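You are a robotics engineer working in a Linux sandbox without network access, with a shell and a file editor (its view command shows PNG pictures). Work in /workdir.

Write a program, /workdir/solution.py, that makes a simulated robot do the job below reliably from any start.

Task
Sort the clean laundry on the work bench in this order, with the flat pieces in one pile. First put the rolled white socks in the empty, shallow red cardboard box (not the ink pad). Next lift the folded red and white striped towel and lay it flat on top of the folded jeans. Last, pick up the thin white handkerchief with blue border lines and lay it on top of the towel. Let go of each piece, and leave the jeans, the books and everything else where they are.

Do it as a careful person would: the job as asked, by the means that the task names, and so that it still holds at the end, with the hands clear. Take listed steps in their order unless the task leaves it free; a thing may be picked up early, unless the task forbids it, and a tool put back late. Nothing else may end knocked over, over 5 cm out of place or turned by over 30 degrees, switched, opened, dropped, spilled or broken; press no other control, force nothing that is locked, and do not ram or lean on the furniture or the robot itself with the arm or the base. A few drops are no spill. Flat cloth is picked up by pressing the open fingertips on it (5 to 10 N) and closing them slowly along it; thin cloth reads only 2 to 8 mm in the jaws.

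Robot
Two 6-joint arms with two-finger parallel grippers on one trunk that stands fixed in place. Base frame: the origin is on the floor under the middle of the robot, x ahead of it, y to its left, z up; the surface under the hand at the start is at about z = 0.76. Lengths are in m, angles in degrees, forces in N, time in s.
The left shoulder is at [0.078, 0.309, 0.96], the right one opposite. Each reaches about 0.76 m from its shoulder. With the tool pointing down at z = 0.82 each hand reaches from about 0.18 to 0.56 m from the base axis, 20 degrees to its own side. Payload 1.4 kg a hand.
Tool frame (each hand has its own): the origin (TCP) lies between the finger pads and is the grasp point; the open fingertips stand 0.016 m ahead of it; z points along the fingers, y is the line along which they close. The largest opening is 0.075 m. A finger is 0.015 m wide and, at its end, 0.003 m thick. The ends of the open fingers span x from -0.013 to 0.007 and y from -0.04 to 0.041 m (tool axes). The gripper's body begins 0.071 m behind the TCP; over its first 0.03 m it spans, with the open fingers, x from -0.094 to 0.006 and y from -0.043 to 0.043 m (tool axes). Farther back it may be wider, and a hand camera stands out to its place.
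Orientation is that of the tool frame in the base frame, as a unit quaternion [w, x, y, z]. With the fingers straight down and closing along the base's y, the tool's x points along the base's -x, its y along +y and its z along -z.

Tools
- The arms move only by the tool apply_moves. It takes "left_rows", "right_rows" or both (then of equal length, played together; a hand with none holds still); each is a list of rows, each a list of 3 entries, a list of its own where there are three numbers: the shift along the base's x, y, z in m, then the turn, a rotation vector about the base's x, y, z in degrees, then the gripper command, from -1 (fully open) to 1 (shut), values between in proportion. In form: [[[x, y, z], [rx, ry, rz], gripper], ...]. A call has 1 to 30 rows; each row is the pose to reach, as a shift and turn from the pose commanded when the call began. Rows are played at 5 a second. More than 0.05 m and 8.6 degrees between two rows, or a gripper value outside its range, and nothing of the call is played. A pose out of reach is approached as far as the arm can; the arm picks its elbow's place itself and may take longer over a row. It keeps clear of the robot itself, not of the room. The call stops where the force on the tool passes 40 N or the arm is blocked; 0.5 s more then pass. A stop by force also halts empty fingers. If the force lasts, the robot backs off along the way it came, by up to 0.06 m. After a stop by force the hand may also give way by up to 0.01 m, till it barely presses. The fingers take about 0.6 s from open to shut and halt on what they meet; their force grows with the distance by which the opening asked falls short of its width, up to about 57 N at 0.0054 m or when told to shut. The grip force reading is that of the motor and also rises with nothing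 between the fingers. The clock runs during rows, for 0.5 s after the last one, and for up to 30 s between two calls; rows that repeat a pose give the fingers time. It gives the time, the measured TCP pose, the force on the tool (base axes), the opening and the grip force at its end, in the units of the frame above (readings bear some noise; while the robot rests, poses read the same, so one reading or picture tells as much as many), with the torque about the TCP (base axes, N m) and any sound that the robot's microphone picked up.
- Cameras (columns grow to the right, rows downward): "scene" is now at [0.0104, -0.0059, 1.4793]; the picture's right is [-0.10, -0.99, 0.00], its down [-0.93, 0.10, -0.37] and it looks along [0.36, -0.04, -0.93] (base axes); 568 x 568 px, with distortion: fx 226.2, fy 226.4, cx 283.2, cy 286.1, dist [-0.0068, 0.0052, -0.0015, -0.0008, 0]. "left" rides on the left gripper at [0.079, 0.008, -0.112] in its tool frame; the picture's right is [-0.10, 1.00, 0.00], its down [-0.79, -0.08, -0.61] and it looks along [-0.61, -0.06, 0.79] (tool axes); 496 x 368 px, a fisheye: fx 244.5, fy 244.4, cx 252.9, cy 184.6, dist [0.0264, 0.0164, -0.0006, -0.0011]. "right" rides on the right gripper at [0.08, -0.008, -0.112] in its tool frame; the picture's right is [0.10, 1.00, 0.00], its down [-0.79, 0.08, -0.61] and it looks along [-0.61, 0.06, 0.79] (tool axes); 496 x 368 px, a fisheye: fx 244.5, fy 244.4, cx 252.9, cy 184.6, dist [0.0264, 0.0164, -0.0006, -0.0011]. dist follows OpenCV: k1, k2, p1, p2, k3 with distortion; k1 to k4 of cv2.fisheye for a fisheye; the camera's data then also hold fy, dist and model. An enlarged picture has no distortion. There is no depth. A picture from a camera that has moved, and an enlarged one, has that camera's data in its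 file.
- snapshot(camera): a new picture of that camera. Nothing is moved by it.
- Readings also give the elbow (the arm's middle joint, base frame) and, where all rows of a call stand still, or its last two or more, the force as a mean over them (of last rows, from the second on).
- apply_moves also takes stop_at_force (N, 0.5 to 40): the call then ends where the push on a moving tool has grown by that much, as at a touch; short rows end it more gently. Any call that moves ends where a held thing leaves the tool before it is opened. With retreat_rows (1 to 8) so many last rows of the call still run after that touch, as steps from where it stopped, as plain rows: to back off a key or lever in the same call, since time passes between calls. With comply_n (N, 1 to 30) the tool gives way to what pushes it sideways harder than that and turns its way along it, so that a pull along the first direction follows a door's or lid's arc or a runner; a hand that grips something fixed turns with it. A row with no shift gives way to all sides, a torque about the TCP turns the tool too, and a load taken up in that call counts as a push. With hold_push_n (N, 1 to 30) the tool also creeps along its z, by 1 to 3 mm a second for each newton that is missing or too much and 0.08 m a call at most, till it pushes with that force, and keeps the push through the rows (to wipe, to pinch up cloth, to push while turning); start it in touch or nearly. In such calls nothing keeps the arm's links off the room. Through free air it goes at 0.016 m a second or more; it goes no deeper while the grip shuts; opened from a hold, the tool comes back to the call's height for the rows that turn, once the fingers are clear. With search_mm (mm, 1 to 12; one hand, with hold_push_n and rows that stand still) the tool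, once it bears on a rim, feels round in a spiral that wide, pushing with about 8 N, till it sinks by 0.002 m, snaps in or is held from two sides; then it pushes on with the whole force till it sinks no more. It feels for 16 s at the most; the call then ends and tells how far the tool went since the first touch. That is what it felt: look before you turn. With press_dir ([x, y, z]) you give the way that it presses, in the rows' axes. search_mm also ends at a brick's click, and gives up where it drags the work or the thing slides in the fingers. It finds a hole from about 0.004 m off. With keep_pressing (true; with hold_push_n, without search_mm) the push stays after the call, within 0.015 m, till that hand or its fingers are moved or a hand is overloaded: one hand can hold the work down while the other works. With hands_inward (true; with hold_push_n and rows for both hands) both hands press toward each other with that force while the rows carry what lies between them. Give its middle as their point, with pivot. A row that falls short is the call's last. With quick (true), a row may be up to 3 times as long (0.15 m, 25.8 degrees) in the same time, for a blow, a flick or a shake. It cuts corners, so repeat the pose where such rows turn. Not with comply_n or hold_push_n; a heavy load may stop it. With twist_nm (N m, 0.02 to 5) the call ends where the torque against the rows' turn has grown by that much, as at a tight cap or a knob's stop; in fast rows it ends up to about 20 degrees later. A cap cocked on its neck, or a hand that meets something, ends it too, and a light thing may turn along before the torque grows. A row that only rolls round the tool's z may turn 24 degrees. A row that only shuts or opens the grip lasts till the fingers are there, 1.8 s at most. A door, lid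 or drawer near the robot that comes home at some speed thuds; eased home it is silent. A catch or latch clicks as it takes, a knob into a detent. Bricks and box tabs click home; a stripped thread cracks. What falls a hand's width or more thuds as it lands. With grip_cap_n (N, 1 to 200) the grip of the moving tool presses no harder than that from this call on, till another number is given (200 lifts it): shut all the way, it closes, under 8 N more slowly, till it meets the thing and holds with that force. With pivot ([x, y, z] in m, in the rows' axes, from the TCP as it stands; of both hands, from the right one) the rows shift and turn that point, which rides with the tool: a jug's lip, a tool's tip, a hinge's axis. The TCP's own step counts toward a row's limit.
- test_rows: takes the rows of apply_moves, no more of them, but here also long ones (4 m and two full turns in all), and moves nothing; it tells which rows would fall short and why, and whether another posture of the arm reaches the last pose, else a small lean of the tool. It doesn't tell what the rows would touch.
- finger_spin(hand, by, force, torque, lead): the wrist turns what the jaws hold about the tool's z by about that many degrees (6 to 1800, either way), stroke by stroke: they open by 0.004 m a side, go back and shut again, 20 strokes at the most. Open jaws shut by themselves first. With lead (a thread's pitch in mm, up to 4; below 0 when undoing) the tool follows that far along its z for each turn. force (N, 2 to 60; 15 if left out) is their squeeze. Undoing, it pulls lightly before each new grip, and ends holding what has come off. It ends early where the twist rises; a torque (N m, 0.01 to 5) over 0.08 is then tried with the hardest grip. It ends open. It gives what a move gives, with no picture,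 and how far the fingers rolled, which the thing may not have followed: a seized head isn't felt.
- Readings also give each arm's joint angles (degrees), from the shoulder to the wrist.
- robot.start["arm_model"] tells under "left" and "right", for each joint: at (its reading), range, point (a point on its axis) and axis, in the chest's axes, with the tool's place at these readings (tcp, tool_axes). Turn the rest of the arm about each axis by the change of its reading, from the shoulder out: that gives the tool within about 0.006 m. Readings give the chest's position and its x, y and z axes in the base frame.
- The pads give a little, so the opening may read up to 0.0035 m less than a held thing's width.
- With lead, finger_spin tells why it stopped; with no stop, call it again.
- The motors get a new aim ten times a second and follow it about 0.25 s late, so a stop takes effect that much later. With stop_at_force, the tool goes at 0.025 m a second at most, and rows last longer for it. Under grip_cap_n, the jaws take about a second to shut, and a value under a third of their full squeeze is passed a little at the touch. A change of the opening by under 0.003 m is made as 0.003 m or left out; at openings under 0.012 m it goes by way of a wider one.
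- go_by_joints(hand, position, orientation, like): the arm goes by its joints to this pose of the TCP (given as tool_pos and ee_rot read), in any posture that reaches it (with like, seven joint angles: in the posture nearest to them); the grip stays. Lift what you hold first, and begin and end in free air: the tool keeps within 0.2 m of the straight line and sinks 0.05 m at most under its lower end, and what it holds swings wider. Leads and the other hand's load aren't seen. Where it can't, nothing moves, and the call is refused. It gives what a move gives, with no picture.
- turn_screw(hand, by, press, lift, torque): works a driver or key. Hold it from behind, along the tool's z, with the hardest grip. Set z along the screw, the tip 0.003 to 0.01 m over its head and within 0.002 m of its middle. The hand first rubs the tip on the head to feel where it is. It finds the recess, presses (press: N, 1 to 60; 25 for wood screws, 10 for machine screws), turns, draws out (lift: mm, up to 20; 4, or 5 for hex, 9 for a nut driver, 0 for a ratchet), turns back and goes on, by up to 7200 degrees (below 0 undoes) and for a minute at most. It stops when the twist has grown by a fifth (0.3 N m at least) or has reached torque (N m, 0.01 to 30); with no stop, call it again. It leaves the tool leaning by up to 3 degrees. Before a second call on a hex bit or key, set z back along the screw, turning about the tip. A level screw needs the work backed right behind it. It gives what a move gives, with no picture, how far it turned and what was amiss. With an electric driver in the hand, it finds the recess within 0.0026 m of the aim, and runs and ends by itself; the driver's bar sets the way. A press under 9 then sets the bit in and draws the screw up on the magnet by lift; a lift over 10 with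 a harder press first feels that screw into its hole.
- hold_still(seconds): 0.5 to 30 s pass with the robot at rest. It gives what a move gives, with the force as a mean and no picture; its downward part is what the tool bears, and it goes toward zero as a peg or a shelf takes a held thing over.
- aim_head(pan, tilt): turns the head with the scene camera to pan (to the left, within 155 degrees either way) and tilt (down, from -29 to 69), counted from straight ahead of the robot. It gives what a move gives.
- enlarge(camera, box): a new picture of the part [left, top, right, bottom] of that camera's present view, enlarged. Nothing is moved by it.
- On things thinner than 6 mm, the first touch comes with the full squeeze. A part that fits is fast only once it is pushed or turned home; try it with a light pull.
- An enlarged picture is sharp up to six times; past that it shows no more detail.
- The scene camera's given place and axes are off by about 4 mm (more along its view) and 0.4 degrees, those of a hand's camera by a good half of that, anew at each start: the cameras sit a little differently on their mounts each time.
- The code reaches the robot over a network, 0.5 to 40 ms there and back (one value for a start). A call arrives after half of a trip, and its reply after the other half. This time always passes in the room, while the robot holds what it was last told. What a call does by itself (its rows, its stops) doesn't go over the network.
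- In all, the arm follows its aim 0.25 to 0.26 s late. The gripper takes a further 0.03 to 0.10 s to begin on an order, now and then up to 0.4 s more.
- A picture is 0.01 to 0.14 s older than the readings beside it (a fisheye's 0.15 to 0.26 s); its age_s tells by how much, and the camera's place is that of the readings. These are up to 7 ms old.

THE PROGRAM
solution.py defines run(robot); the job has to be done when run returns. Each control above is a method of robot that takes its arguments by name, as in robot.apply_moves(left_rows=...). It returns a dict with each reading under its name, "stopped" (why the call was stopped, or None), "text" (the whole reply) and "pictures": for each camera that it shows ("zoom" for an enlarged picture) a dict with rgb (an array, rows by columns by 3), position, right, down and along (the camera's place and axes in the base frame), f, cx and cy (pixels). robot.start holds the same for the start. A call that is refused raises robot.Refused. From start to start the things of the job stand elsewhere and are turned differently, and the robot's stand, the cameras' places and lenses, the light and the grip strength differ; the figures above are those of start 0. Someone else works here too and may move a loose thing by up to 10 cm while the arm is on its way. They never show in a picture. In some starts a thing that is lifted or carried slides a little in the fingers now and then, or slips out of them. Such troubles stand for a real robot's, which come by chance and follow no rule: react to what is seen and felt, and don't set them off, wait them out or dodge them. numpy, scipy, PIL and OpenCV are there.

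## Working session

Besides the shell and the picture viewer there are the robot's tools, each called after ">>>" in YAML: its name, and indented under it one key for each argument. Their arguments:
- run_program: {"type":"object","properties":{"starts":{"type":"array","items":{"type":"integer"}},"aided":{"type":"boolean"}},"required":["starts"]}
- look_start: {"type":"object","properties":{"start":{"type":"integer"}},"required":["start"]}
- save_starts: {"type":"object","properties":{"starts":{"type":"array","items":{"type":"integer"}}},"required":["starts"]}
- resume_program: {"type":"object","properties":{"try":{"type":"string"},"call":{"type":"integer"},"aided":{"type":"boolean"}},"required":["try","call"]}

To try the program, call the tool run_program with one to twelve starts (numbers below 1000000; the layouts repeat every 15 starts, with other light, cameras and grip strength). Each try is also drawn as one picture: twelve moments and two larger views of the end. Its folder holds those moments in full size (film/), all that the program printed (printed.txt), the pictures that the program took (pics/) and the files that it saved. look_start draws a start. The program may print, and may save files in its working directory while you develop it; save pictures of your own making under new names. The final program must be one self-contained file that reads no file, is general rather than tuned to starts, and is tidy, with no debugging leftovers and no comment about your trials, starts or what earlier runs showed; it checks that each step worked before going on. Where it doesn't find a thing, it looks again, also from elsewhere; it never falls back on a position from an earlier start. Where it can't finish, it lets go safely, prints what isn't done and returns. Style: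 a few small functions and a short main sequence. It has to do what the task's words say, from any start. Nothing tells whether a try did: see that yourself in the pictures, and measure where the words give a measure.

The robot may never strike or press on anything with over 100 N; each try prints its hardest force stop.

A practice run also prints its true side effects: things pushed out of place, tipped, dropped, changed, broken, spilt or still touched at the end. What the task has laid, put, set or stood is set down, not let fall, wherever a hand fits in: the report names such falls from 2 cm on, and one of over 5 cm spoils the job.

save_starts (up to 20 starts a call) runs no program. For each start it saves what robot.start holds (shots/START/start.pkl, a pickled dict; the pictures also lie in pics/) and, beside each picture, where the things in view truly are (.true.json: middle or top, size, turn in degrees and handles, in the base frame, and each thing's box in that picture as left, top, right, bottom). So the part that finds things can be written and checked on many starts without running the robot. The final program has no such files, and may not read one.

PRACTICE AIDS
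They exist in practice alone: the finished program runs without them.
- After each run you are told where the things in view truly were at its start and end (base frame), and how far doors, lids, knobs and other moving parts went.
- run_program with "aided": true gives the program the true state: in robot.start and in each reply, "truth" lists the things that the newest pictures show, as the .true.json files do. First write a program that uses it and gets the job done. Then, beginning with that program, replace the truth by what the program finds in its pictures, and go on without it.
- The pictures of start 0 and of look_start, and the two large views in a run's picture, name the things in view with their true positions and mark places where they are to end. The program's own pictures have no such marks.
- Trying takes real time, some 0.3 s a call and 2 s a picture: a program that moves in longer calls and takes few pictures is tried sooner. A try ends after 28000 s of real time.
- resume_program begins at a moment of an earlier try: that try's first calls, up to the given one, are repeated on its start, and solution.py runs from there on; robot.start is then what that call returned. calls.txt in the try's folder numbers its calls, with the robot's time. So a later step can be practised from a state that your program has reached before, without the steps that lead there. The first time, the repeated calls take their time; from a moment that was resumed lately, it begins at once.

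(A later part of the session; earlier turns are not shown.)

View /workdir/dev/m0.png

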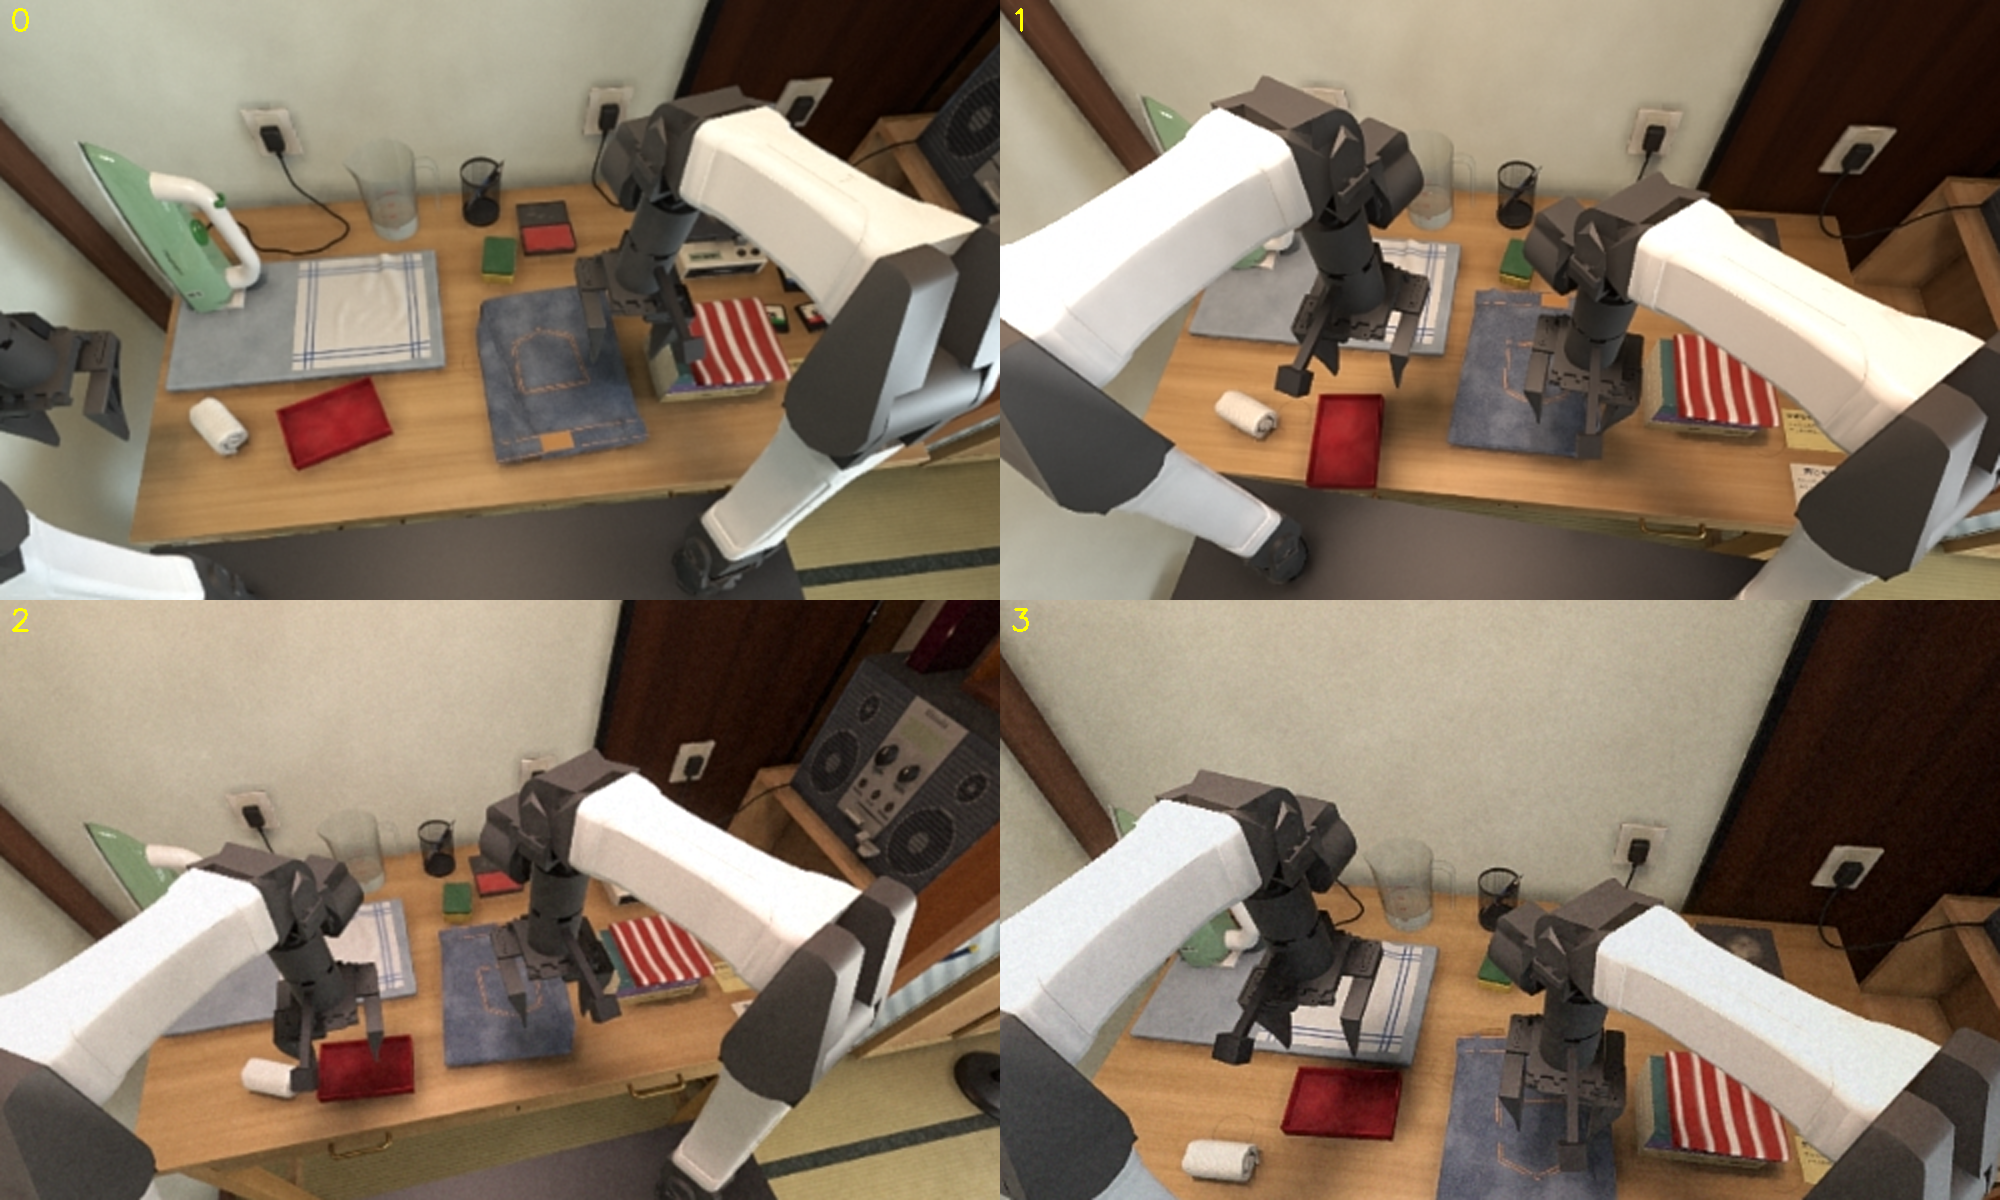

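View /workdir/dev/m1.png

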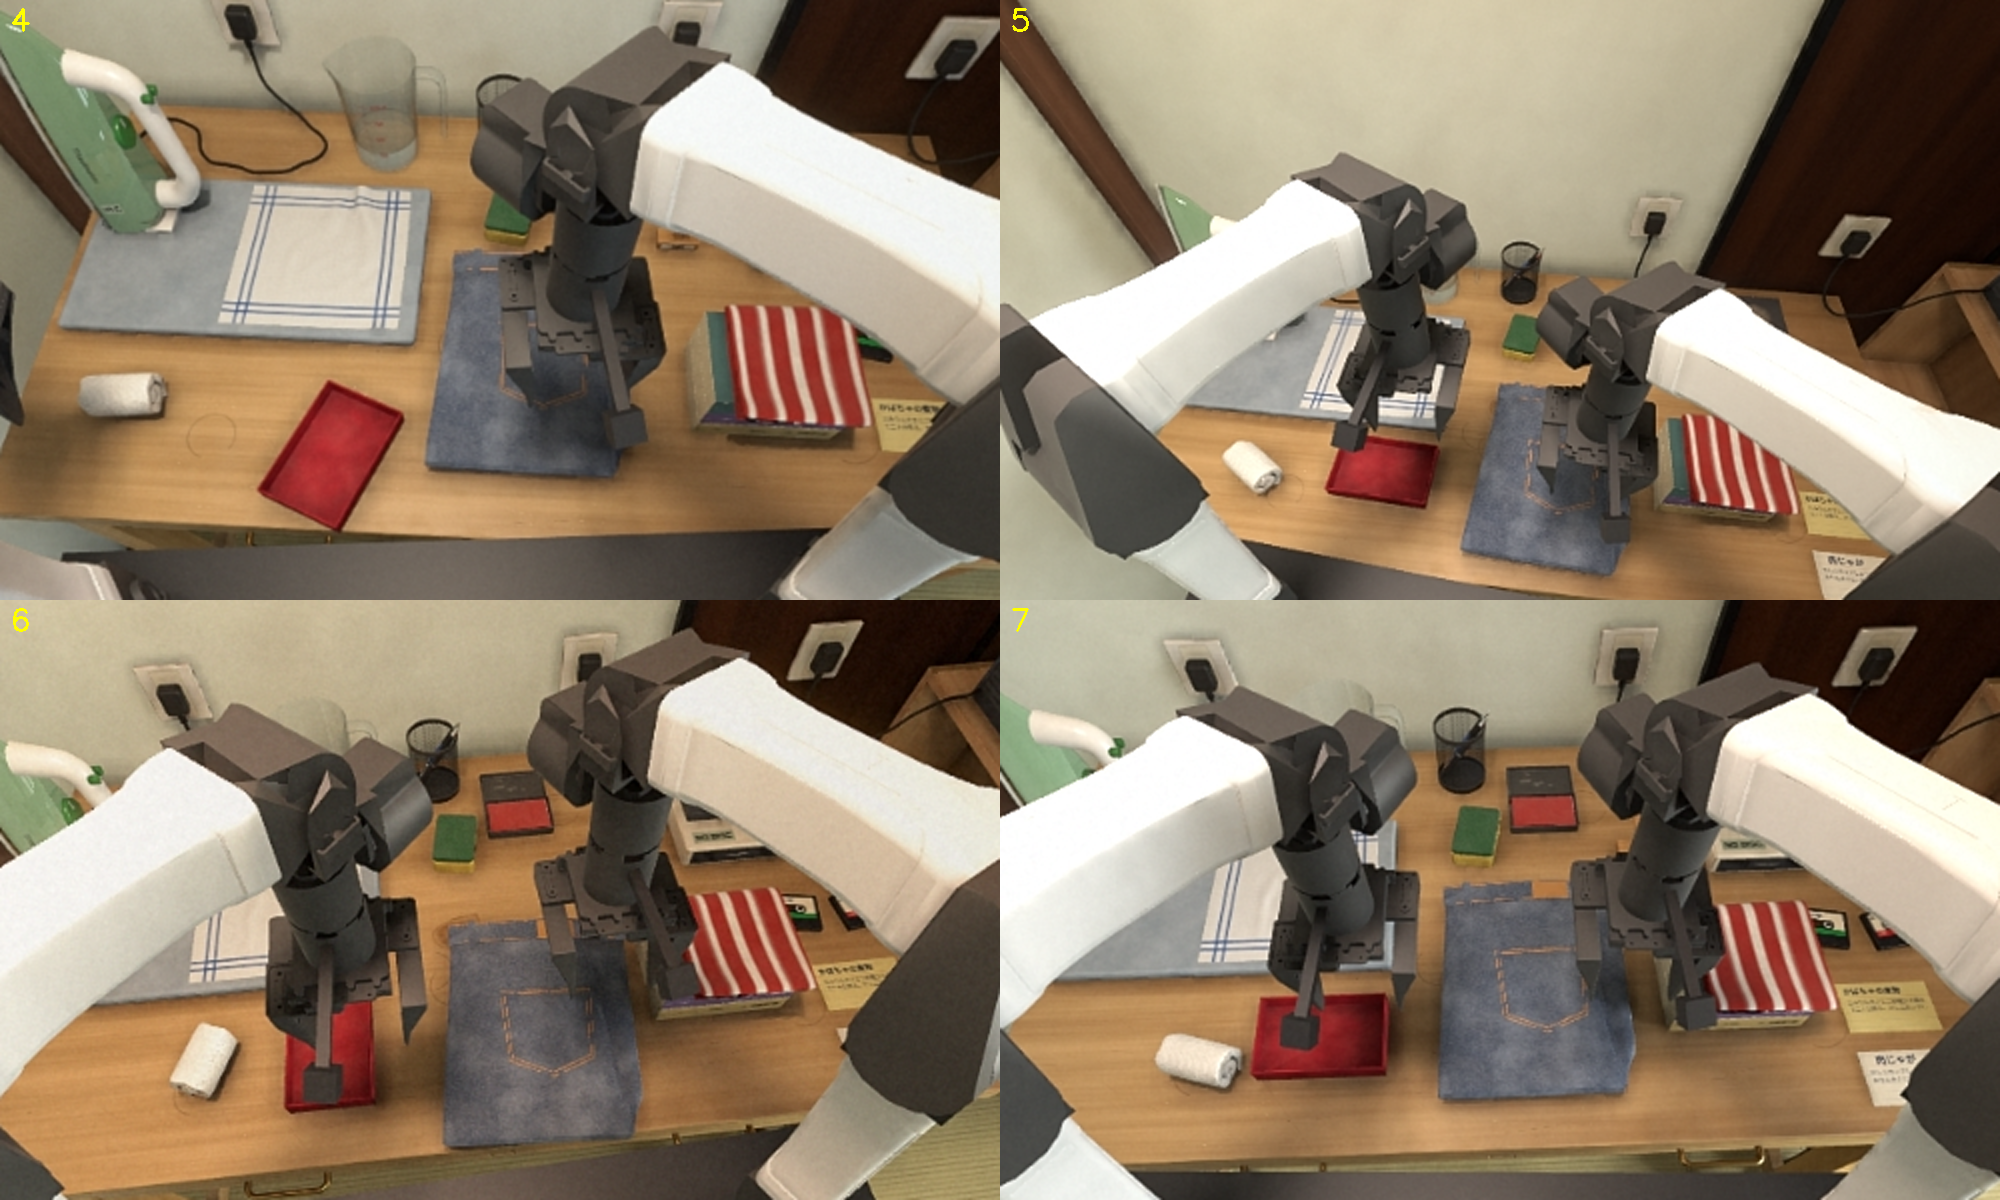

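View /workdir/dev/m2.png

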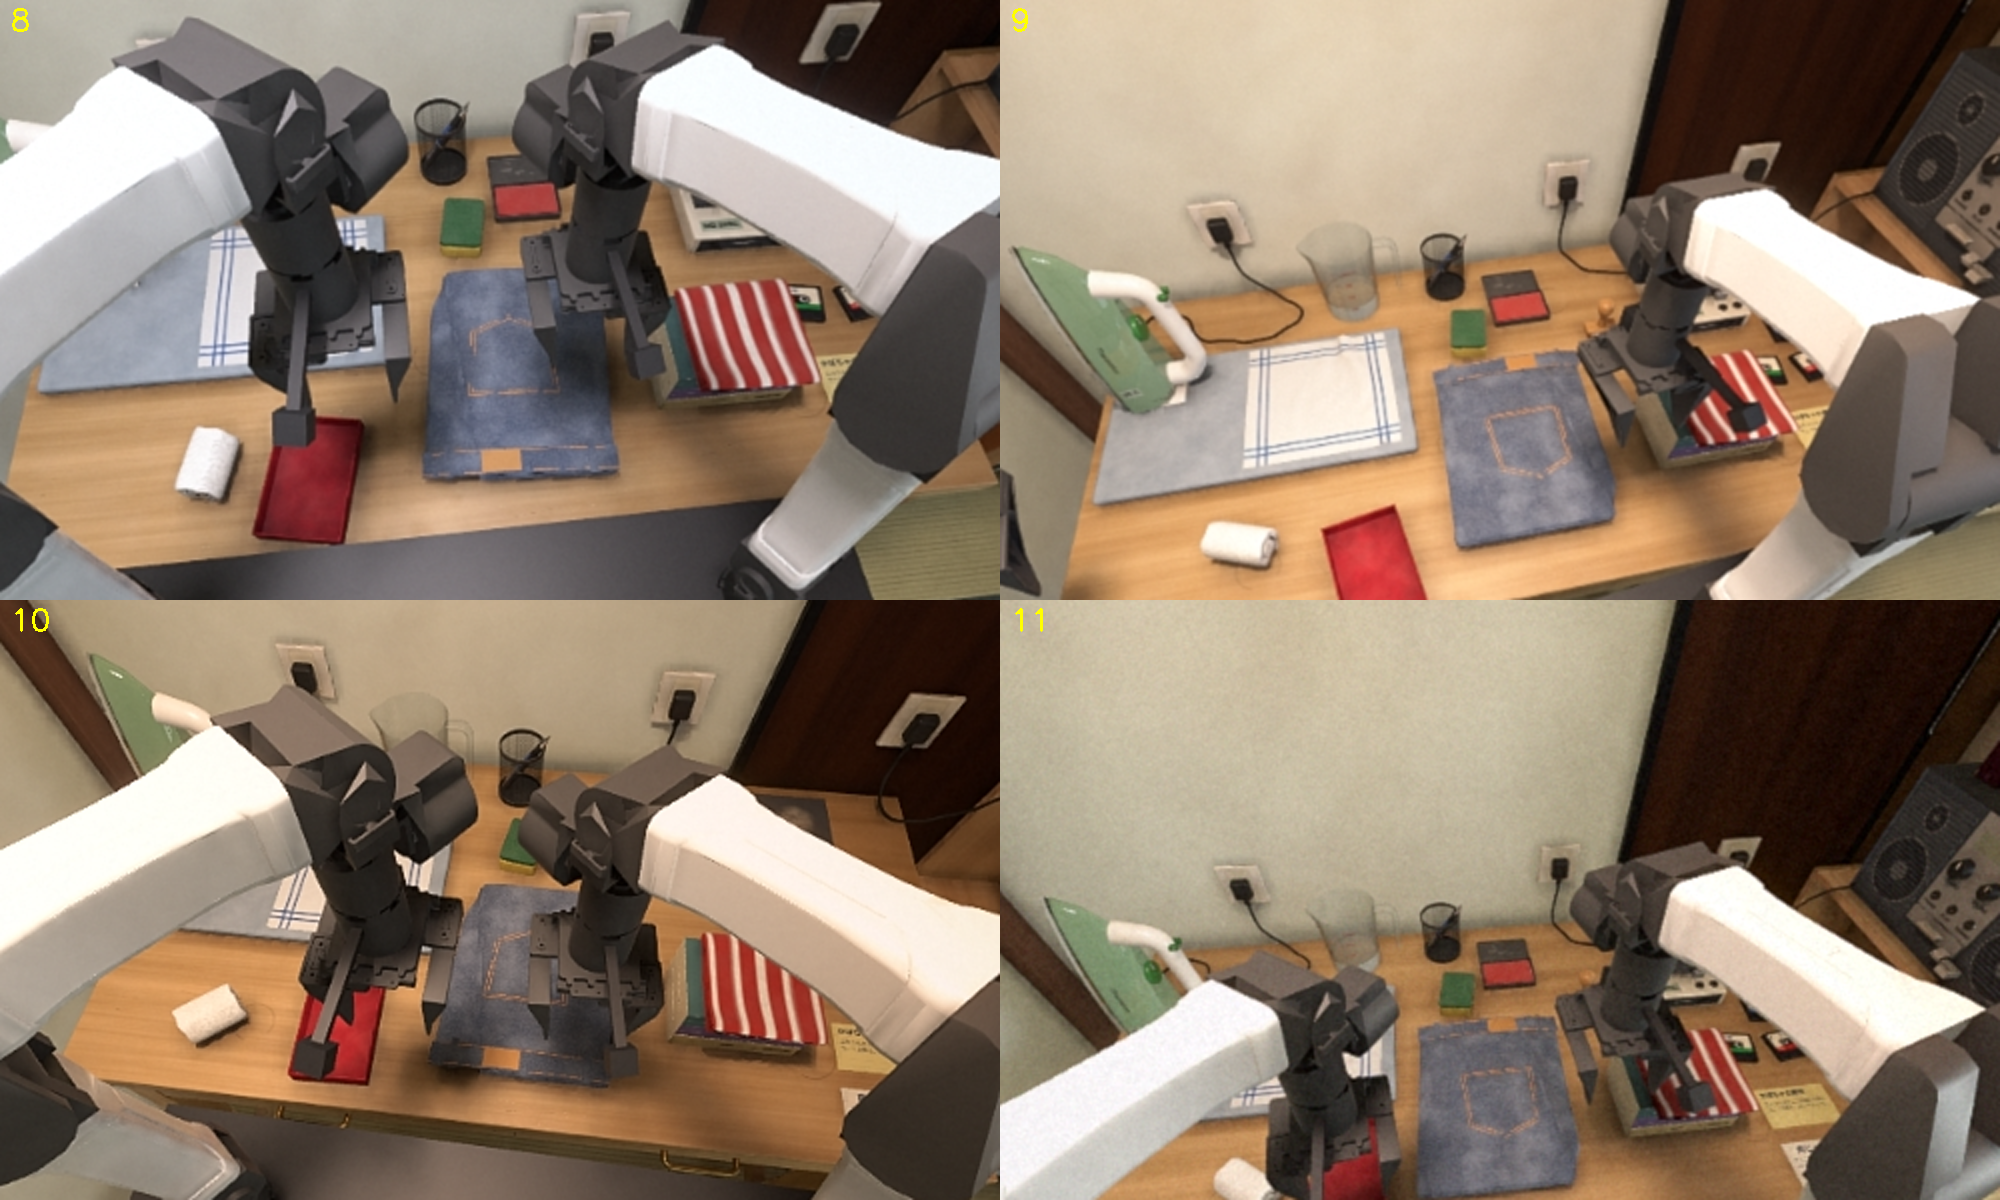

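View /workdir/dev/m3.png

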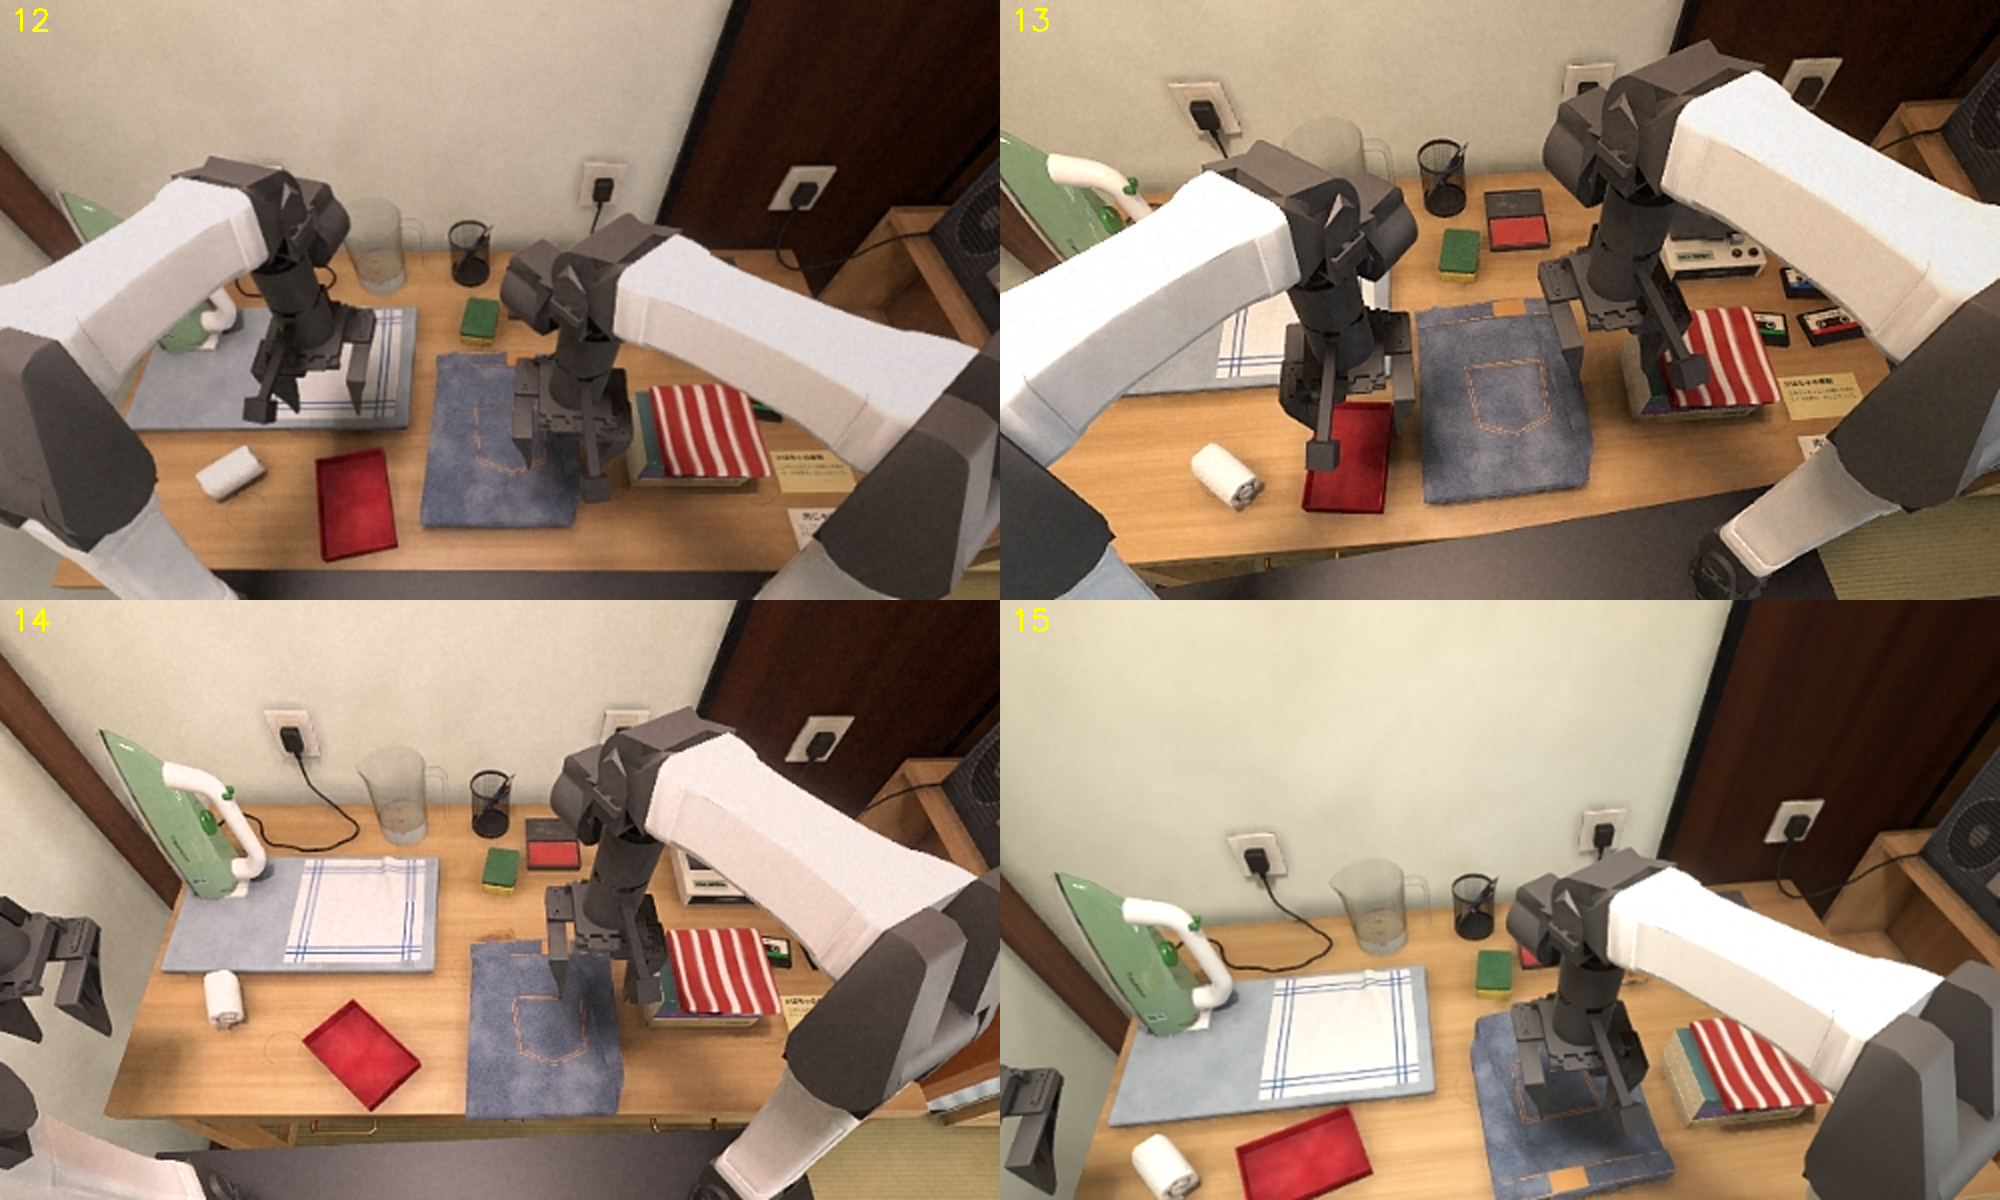

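```bash
cd /workdir; cat > dev/geo.py <<'E'
import pickle, numpy as np, cv2, json
from scipy.spatial.transform import Rotation as Rot
def load(i): return pickle.load(open(f'/workdir/shots/{i}/start.pkl','rb'))
def truth(i):
    T={}
    for c in ['left','right','scene']:
        for t in json.load(open(f'/workdir/shots/{i}/pics/000_{c}.true.json'))['things']: T[t['name']]=t
    return T
def project(p,P):
    P=np.asarray(P,float); d=P-np.asarray(p['position'])
    x,y,z=d@np.asarray(p['right']),d@np.asarray(p['down']),d@np.asarray(p['along'])
    k=p.get('dist'); m=p.get('model')
    if m=='fisheye':
        r=np.hypot(x,y)+1e-12; t=np.arctan2(r,z); td=t*(1+k[0]*t**2+k[1]*t**4+k[2]*t**6+k[3]*t**8)
        a,b=x/r*td,y/r*td
    else:
        a,b=x/z,y/z
        if k is not None:
            r2=a*a+b*b; g=1+k[0]*r2+k[1]*r2**2+k[4]*r2**3
            a,b=a*g+2*k[2]*a*b+k[3]*(r2+2*a*a), b*g+k[2]*(r2+2*b*b)+2*k[3]*a*b
    return np.stack([p['f']*a+p['cx'],p.get('fy',p['f'])*b+p['cy']],-1)
def ray(p,uv):
    uv=np.asarray(uv,float).reshape(-1,1,2)
    K=np.array([[p['f'],0,p['cx']],[0,p.get('fy',p['f']),p['cy']],[0,0,1]])
    if p.get('model')=='fisheye': n=cv2.fisheye.undistortPoints(uv,K,np.array(p['dist'],float))
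    else: n=cv2.undistortPoints(uv,K,np.array(p['dist'],float) if p.get('dist') is not None else None)
    n=n.reshape(-1,2)
    d=n[:,:1]*np.asarray(p['right'])+n[:,1:]*np.asarray(p['down'])+np.asarray(p['along'])
    return d/np.linalg.norm(d,axis=1,keepdims=True)
def hit(p,uv,z):
    d=ray(p,uv); o=np.asarray(p['position']); return o+d*((z-o[2])/d[:,2:])
def fk(m,q,pts=False):
    R=np.eye(3); t=np.zeros(3); P=[]
    for a0,a,p,ax in zip(m['at'],q,m['point'],m['axis']):
        p=np.array(p); P.append(R@p+t+[0,0,.96])
        r=Rot.from_rotvec(np.array(ax)*np.radians(a-a0)).as_matrix()
        t=t+R@(p-r@p); R=R@r
    pos=R@np.array(m['tcp'])+t+[0,0,.96]; Rt=R@np.array(m['tool_axes']).T
    return (pos,Rt,P) if pts else (pos,Rt)
def ik(m,pos,R,q0=None):
    from scipy.optimize import least_squares
    idx=[0,1,3,4,5,6]; lo=np.array(m['range'])[idx,0]; hi=np.array(m['range'])[idx,1]
    q=np.array(q0 if q0 is not None else m['at'],float)
    def f(x):
        q[idx]=x; p,r=fk(m,q); return np.r_[(p-pos)*1000,Rot.from_matrix(r@R.T).as_rotvec()*200]
    s=least_squares(f,np.clip(q[idx],lo+.1,hi-.1),bounds=(lo,hi)); q[idx]=s.x
    return q.copy(),np.linalg.norm(s.fun)
E
cat > dev/t1.py <<'E'
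from geo import *
np.set_printoptions(precision=3,suppress=True)
s=load(0); p=s['pictures']['scene']
print('baseboard',hit(p,[[145,440],[135,560]],0))
print('table',hit(p,[[105,330],[130,165],[340,152]],.76))
m=s['arm_model']['left']
for q in ([0,0,0,90,0,90,0],[0,0,0,90,88,90,0]):
    pos,R,P=fk(m,q,True); print(pos,R,np.array(P))
for i in [0,4,14]:
  s=load(i);T=truth(i)
  out=[]
  for c in ['left','right']:
    p=s['pictures'][c]; im=cv2.resize(p['rgb'],None,fx=2,fy=2,interpolation=cv2.INTER_CUBIC)
    for n in ['red card box','folded tea towel','folded jeans','table ironing board']:
        if n not in T: continue
        t=T[n]; a=np.radians(t['yaw']); u=np.array([np.cos(a),np.sin(a),0]); v=np.array([-u[1],u[0],0])
        C=[np.array([*t['centre'][:2],t['foot_top_z'][1]])+u*t['size'][0]/2*a+v*t['size'][1]/2*b for a,b in [(1,1),(1,-1),(-1,-1),(-1,1),(1,1)]]
        L=np.vstack([np.linspace(C[k],C[k+1],10) for k in range(4)])
        cv2.polylines(im,[(project(p,L)*2+.5).astype(np.int32)],False,(0,255,0),1)
    out.append(im)
  cv2.imwrite(f'h{i}.png',np.hstack(out)[...,::-1])
cv2.imwrite('h.png',np.vstack([cv2.imread(f'h{i}.png') for i in [0,4]]))
E
cd dev; python3 t1.py
```

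```text
baseboard [[-0.245  0.792  0.   ]
 [-0.729  0.777  0.   ]]
table [[ 0.201  0.543  0.76 ]
 [ 0.919  0.565  0.76 ]
 [ 0.904 -0.354  0.76 ]]
[0.565 0.3   1.24 ] [[-0.  0.  1.]
 [-0.  1. -0.]
 [-1. -0. -0.]] [[0.06  0.3   0.919]
 [0.08  0.3   0.96 ]
 [0.08  0.3   0.96 ]
 [0.08  0.3   1.224]
 [0.325 0.3   1.284]
 [0.399 0.3   1.324]
 [0.434 0.3   1.284]]
[0.289 0.3   1.042] [[-0.999  0.     0.035]
 [ 0.     1.     0.   ]
 [-0.035  0.    -0.999]] [[0.06  0.3   0.919]
 [0.08  0.3   0.96 ]
 [0.08  0.3   0.96 ]
 [0.08  0.3   1.224]
 [0.325 0.3   1.284]
 [0.367 0.3   1.211]
 [0.329 0.3   1.175]]
```

View /workdir/dev/h.png

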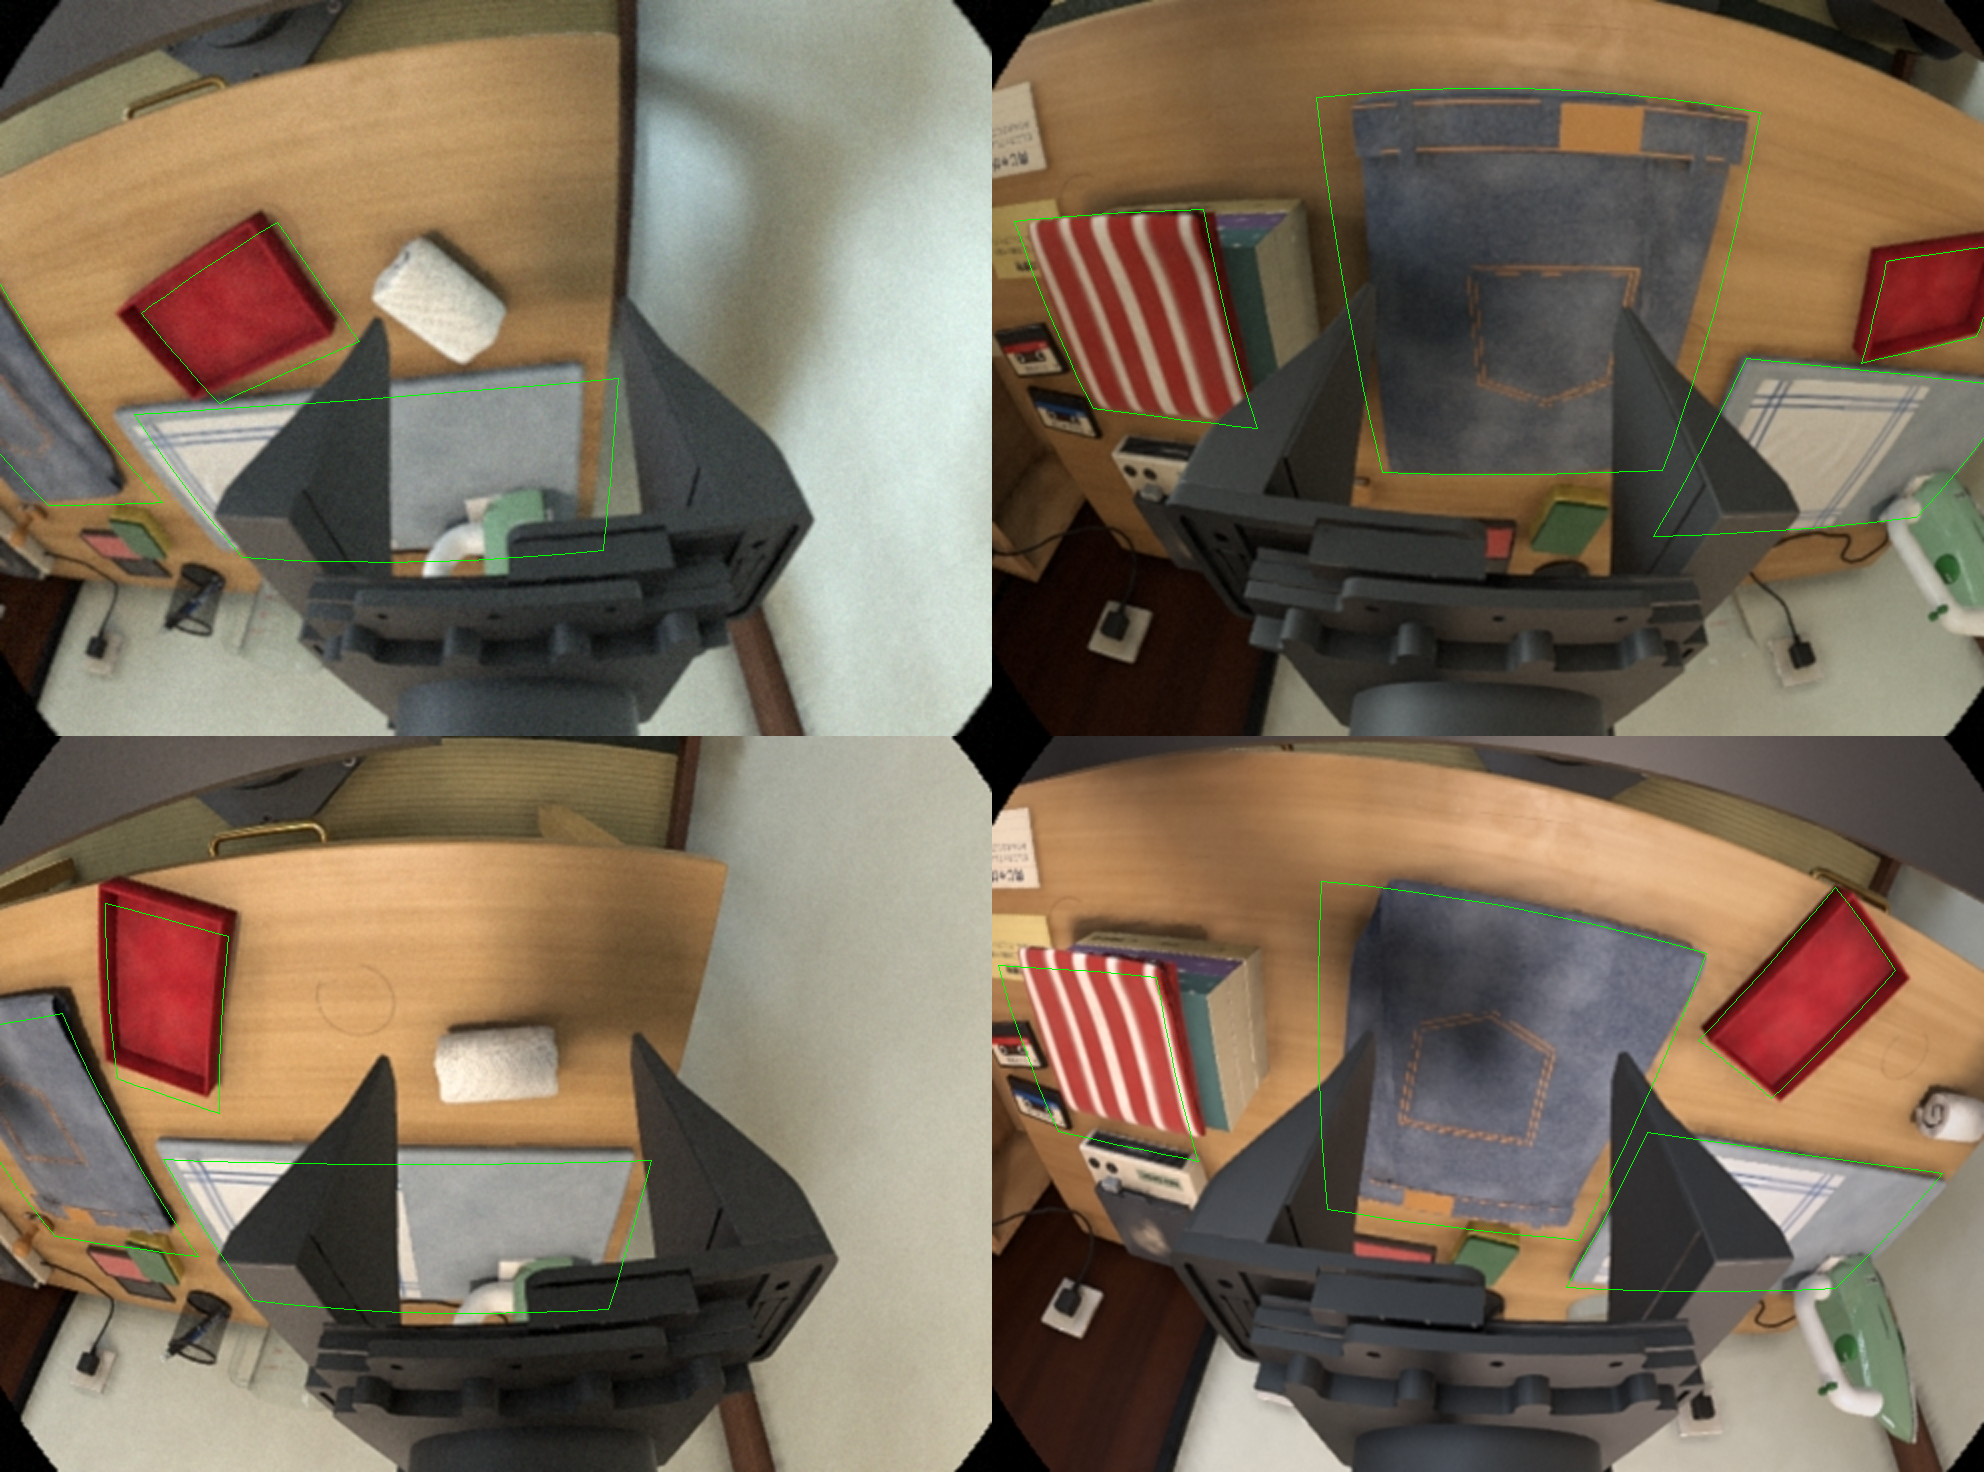

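```bash
cd /workdir; cat > dev/lib.py <<'E'
import numpy as np, cv2, time, pickle
from scipy.spatial.transform import Rotation as Rot
np.set_printoptions(precision=4,suppress=True,linewidth=200)
DOWN=np.diag([-1.,1,-1])
def ori(yaw=0,pitch=0,roll=0):
    # pitch>0: fingers point forward; roll about tool z
    return (Rot.from_euler('z',yaw,degrees=True)*Rot.from_euler('y',-pitch,degrees=True)*Rot.from_matrix(DOWN)*Rot.from_euler('z',roll,degrees=True))
class Bot:
    def __init__(s,robot):
        s.r=robot; s.last=robot.start; s.g={'left':-1.,'right':-1.}; s.n=0
        for h in s.g:
            if s.last[h+'_grip_width']<0.06: s.g[h]=1.
    def pos(s,h): return np.array(s.last[h+'_tool_pos'])
    def rot(s,h):
        w,x,y,z=s.last[h+'_ee_rot']; return Rot.from_quat([x,y,z,w])
    def show(s,h,tag=''):
        l=s.last
        print(f"{tag:10s} t={l['clock']:.1f} {h} pos",s.pos(h),'z',s.rot(h).as_matrix()[:,2].round(3),'y',s.rot(h).as_matrix()[:,1].round(3),'F',l[h+'_ft_force'],'w',l[h+'_grip_width'],'gf',l[h+'_grip_force'],'q',l[h+'_joint angles'],l['stopped'])
    def call(s,**kw):
        s.last=s.r.apply_moves(**kw); return s.last
    def go(s,step=0.03,astep=6,tag='go',hold=0,**kw):
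        T={h:kw.pop(h) for h in ('left','right') if h in kw}
        D={}; n=1
        for h,t in T.items():
            d=np.array(t[0])-s.pos(h); rv=np.degrees((t[1]*s.rot(h).inv()).as_rotvec()) if len(t)>1 and t[1] is not None else np.zeros(3)
            D[h]=(d,rv,t[2] if len(t)>2 else s.g[h]); n=max(n,int(np.ceil(np.linalg.norm(d)/step)),int(np.ceil(np.linalg.norm(rv)/astep)))
        n=min(n,30-hold)
        rows={}
        for h,(d,rv,g) in D.items():
            rows[h+'_rows']=[[(d*min(k,n)/n).tolist(),(rv*min(k,n)/n).tolist(),float(s.g[h]+(g-s.g[h])*min(k,n)/n)] for k in range(1,n+1+hold)]; s.g[h]=g
        s.call(**rows,**kw)
        for h in T: s.show(h,tag)
    def rel(s,h,d,n=1,g=None,rv=(0,0,0),tag='rel',hold=0,**kw):
        g=s.g[h] if g is None else g; d=np.array(d,float); rv=np.array(rv,float)
        rows=[[(d*min(k,n)/n).tolist(),(rv*min(k,n)/n).tolist(),float(s.g[h]+(g-s.g[h])*min(k,n)/n)] for k in range(1,n+1+hold)]; s.g[h]=g
        s.call(**{h+'_rows':rows},**kw); s.show(h,tag)
    def save(s,p,name):
        s.n+=1; cv2.imwrite(f'{s.n:02d}_{name}.png',p['rgb'][...,::-1]); pickle.dump(p,open(f'{s.n:02d}_{name}.pkl','wb'))
    def snap(s,c,name=''):
        r=s.r.snapshot(camera=c); p=r['pictures'][c]; s.save(p,c+name); s.scene=p if c=='scene' else getattr(s,'scene',None); s.tr=r.get('truth'); return p
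    def zoom(s,P,half=47,name=''):
        p=getattr(s,'scene',None) or s.r.start['pictures']['scene']
        d=np.array(P)-p['position']; u=p['f']*(d@p['right'])/(d@p['along'])+p['cx']; v=p['f']*(d@p['down'])/(d@p['along'])+p['cy']
        r=s.r.enlarge(camera='scene',box=[int(u-half),int(v-half),int(u+half),int(v+half)]); s.tr=r.get('truth'); s.save(r['pictures']['zoom'],'zoom'+name); return r['pictures']['zoom']
    def T(s,name):
        for t in s.tr:
            if t['name']==name: return t
E
cat > dev/e1.py <<'E'
def run(robot):
    b=Bot(robot)
    t0=time.time()
    b.go(left=([.22,.48,1.03],ori(30)),right=([.2,-.54,1.05],ori(-40)))
    print(b.last['text']); print(b.last.keys(), b.last['pictures'].keys(), time.time()-t0)
    r=robot.aim_head(pan=0,tilt=60); print(r['text'], r['pictures'].keys())
    b.snap('scene'); T={t['name']:t for t in b.tr}; print(b.tr)
    for n in ['rolled socks','folded tea towel','handkerchief','folded jeans']:
        z=b.zoom(T[n]['centre'],47); print({k:v for k,v in z.items() if k!='rgb'},z['rgb'].shape, time.time()-t0)
    r=robot.enlarge(camera='scene',box=[100,150,480,380]); print(r['text']); b.save(r['pictures']['zoom'],'wide')
    c=np.array(T['folded tea towel']['centre'])
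    b.go(right=(c+[-.14,0,.1],ori(0,30)))
    b.snap('right')
    r=robot.test_rows(right_rows=[[[0,0,-.1],[0,-55,0],-1]]); print(r)
    b.go(right=(c+[-.13,0,.0],ori(0,60)))
    b.snap('right'); b.snap('scene')
    b.go(right=(c+[-.13,0,.0],ori(0,60,90)))
    b.snap('right'); b.snap('scene')
E
cat > dev/mk.sh <<'E'
#!/bin/bash
cat /workdir/dev/lib.py /workdir/dev/$1 > /workdir/solution.py
E
chmod +x dev/mk.sh; dev/mk.sh e1.py
```

```text
(no output)
```

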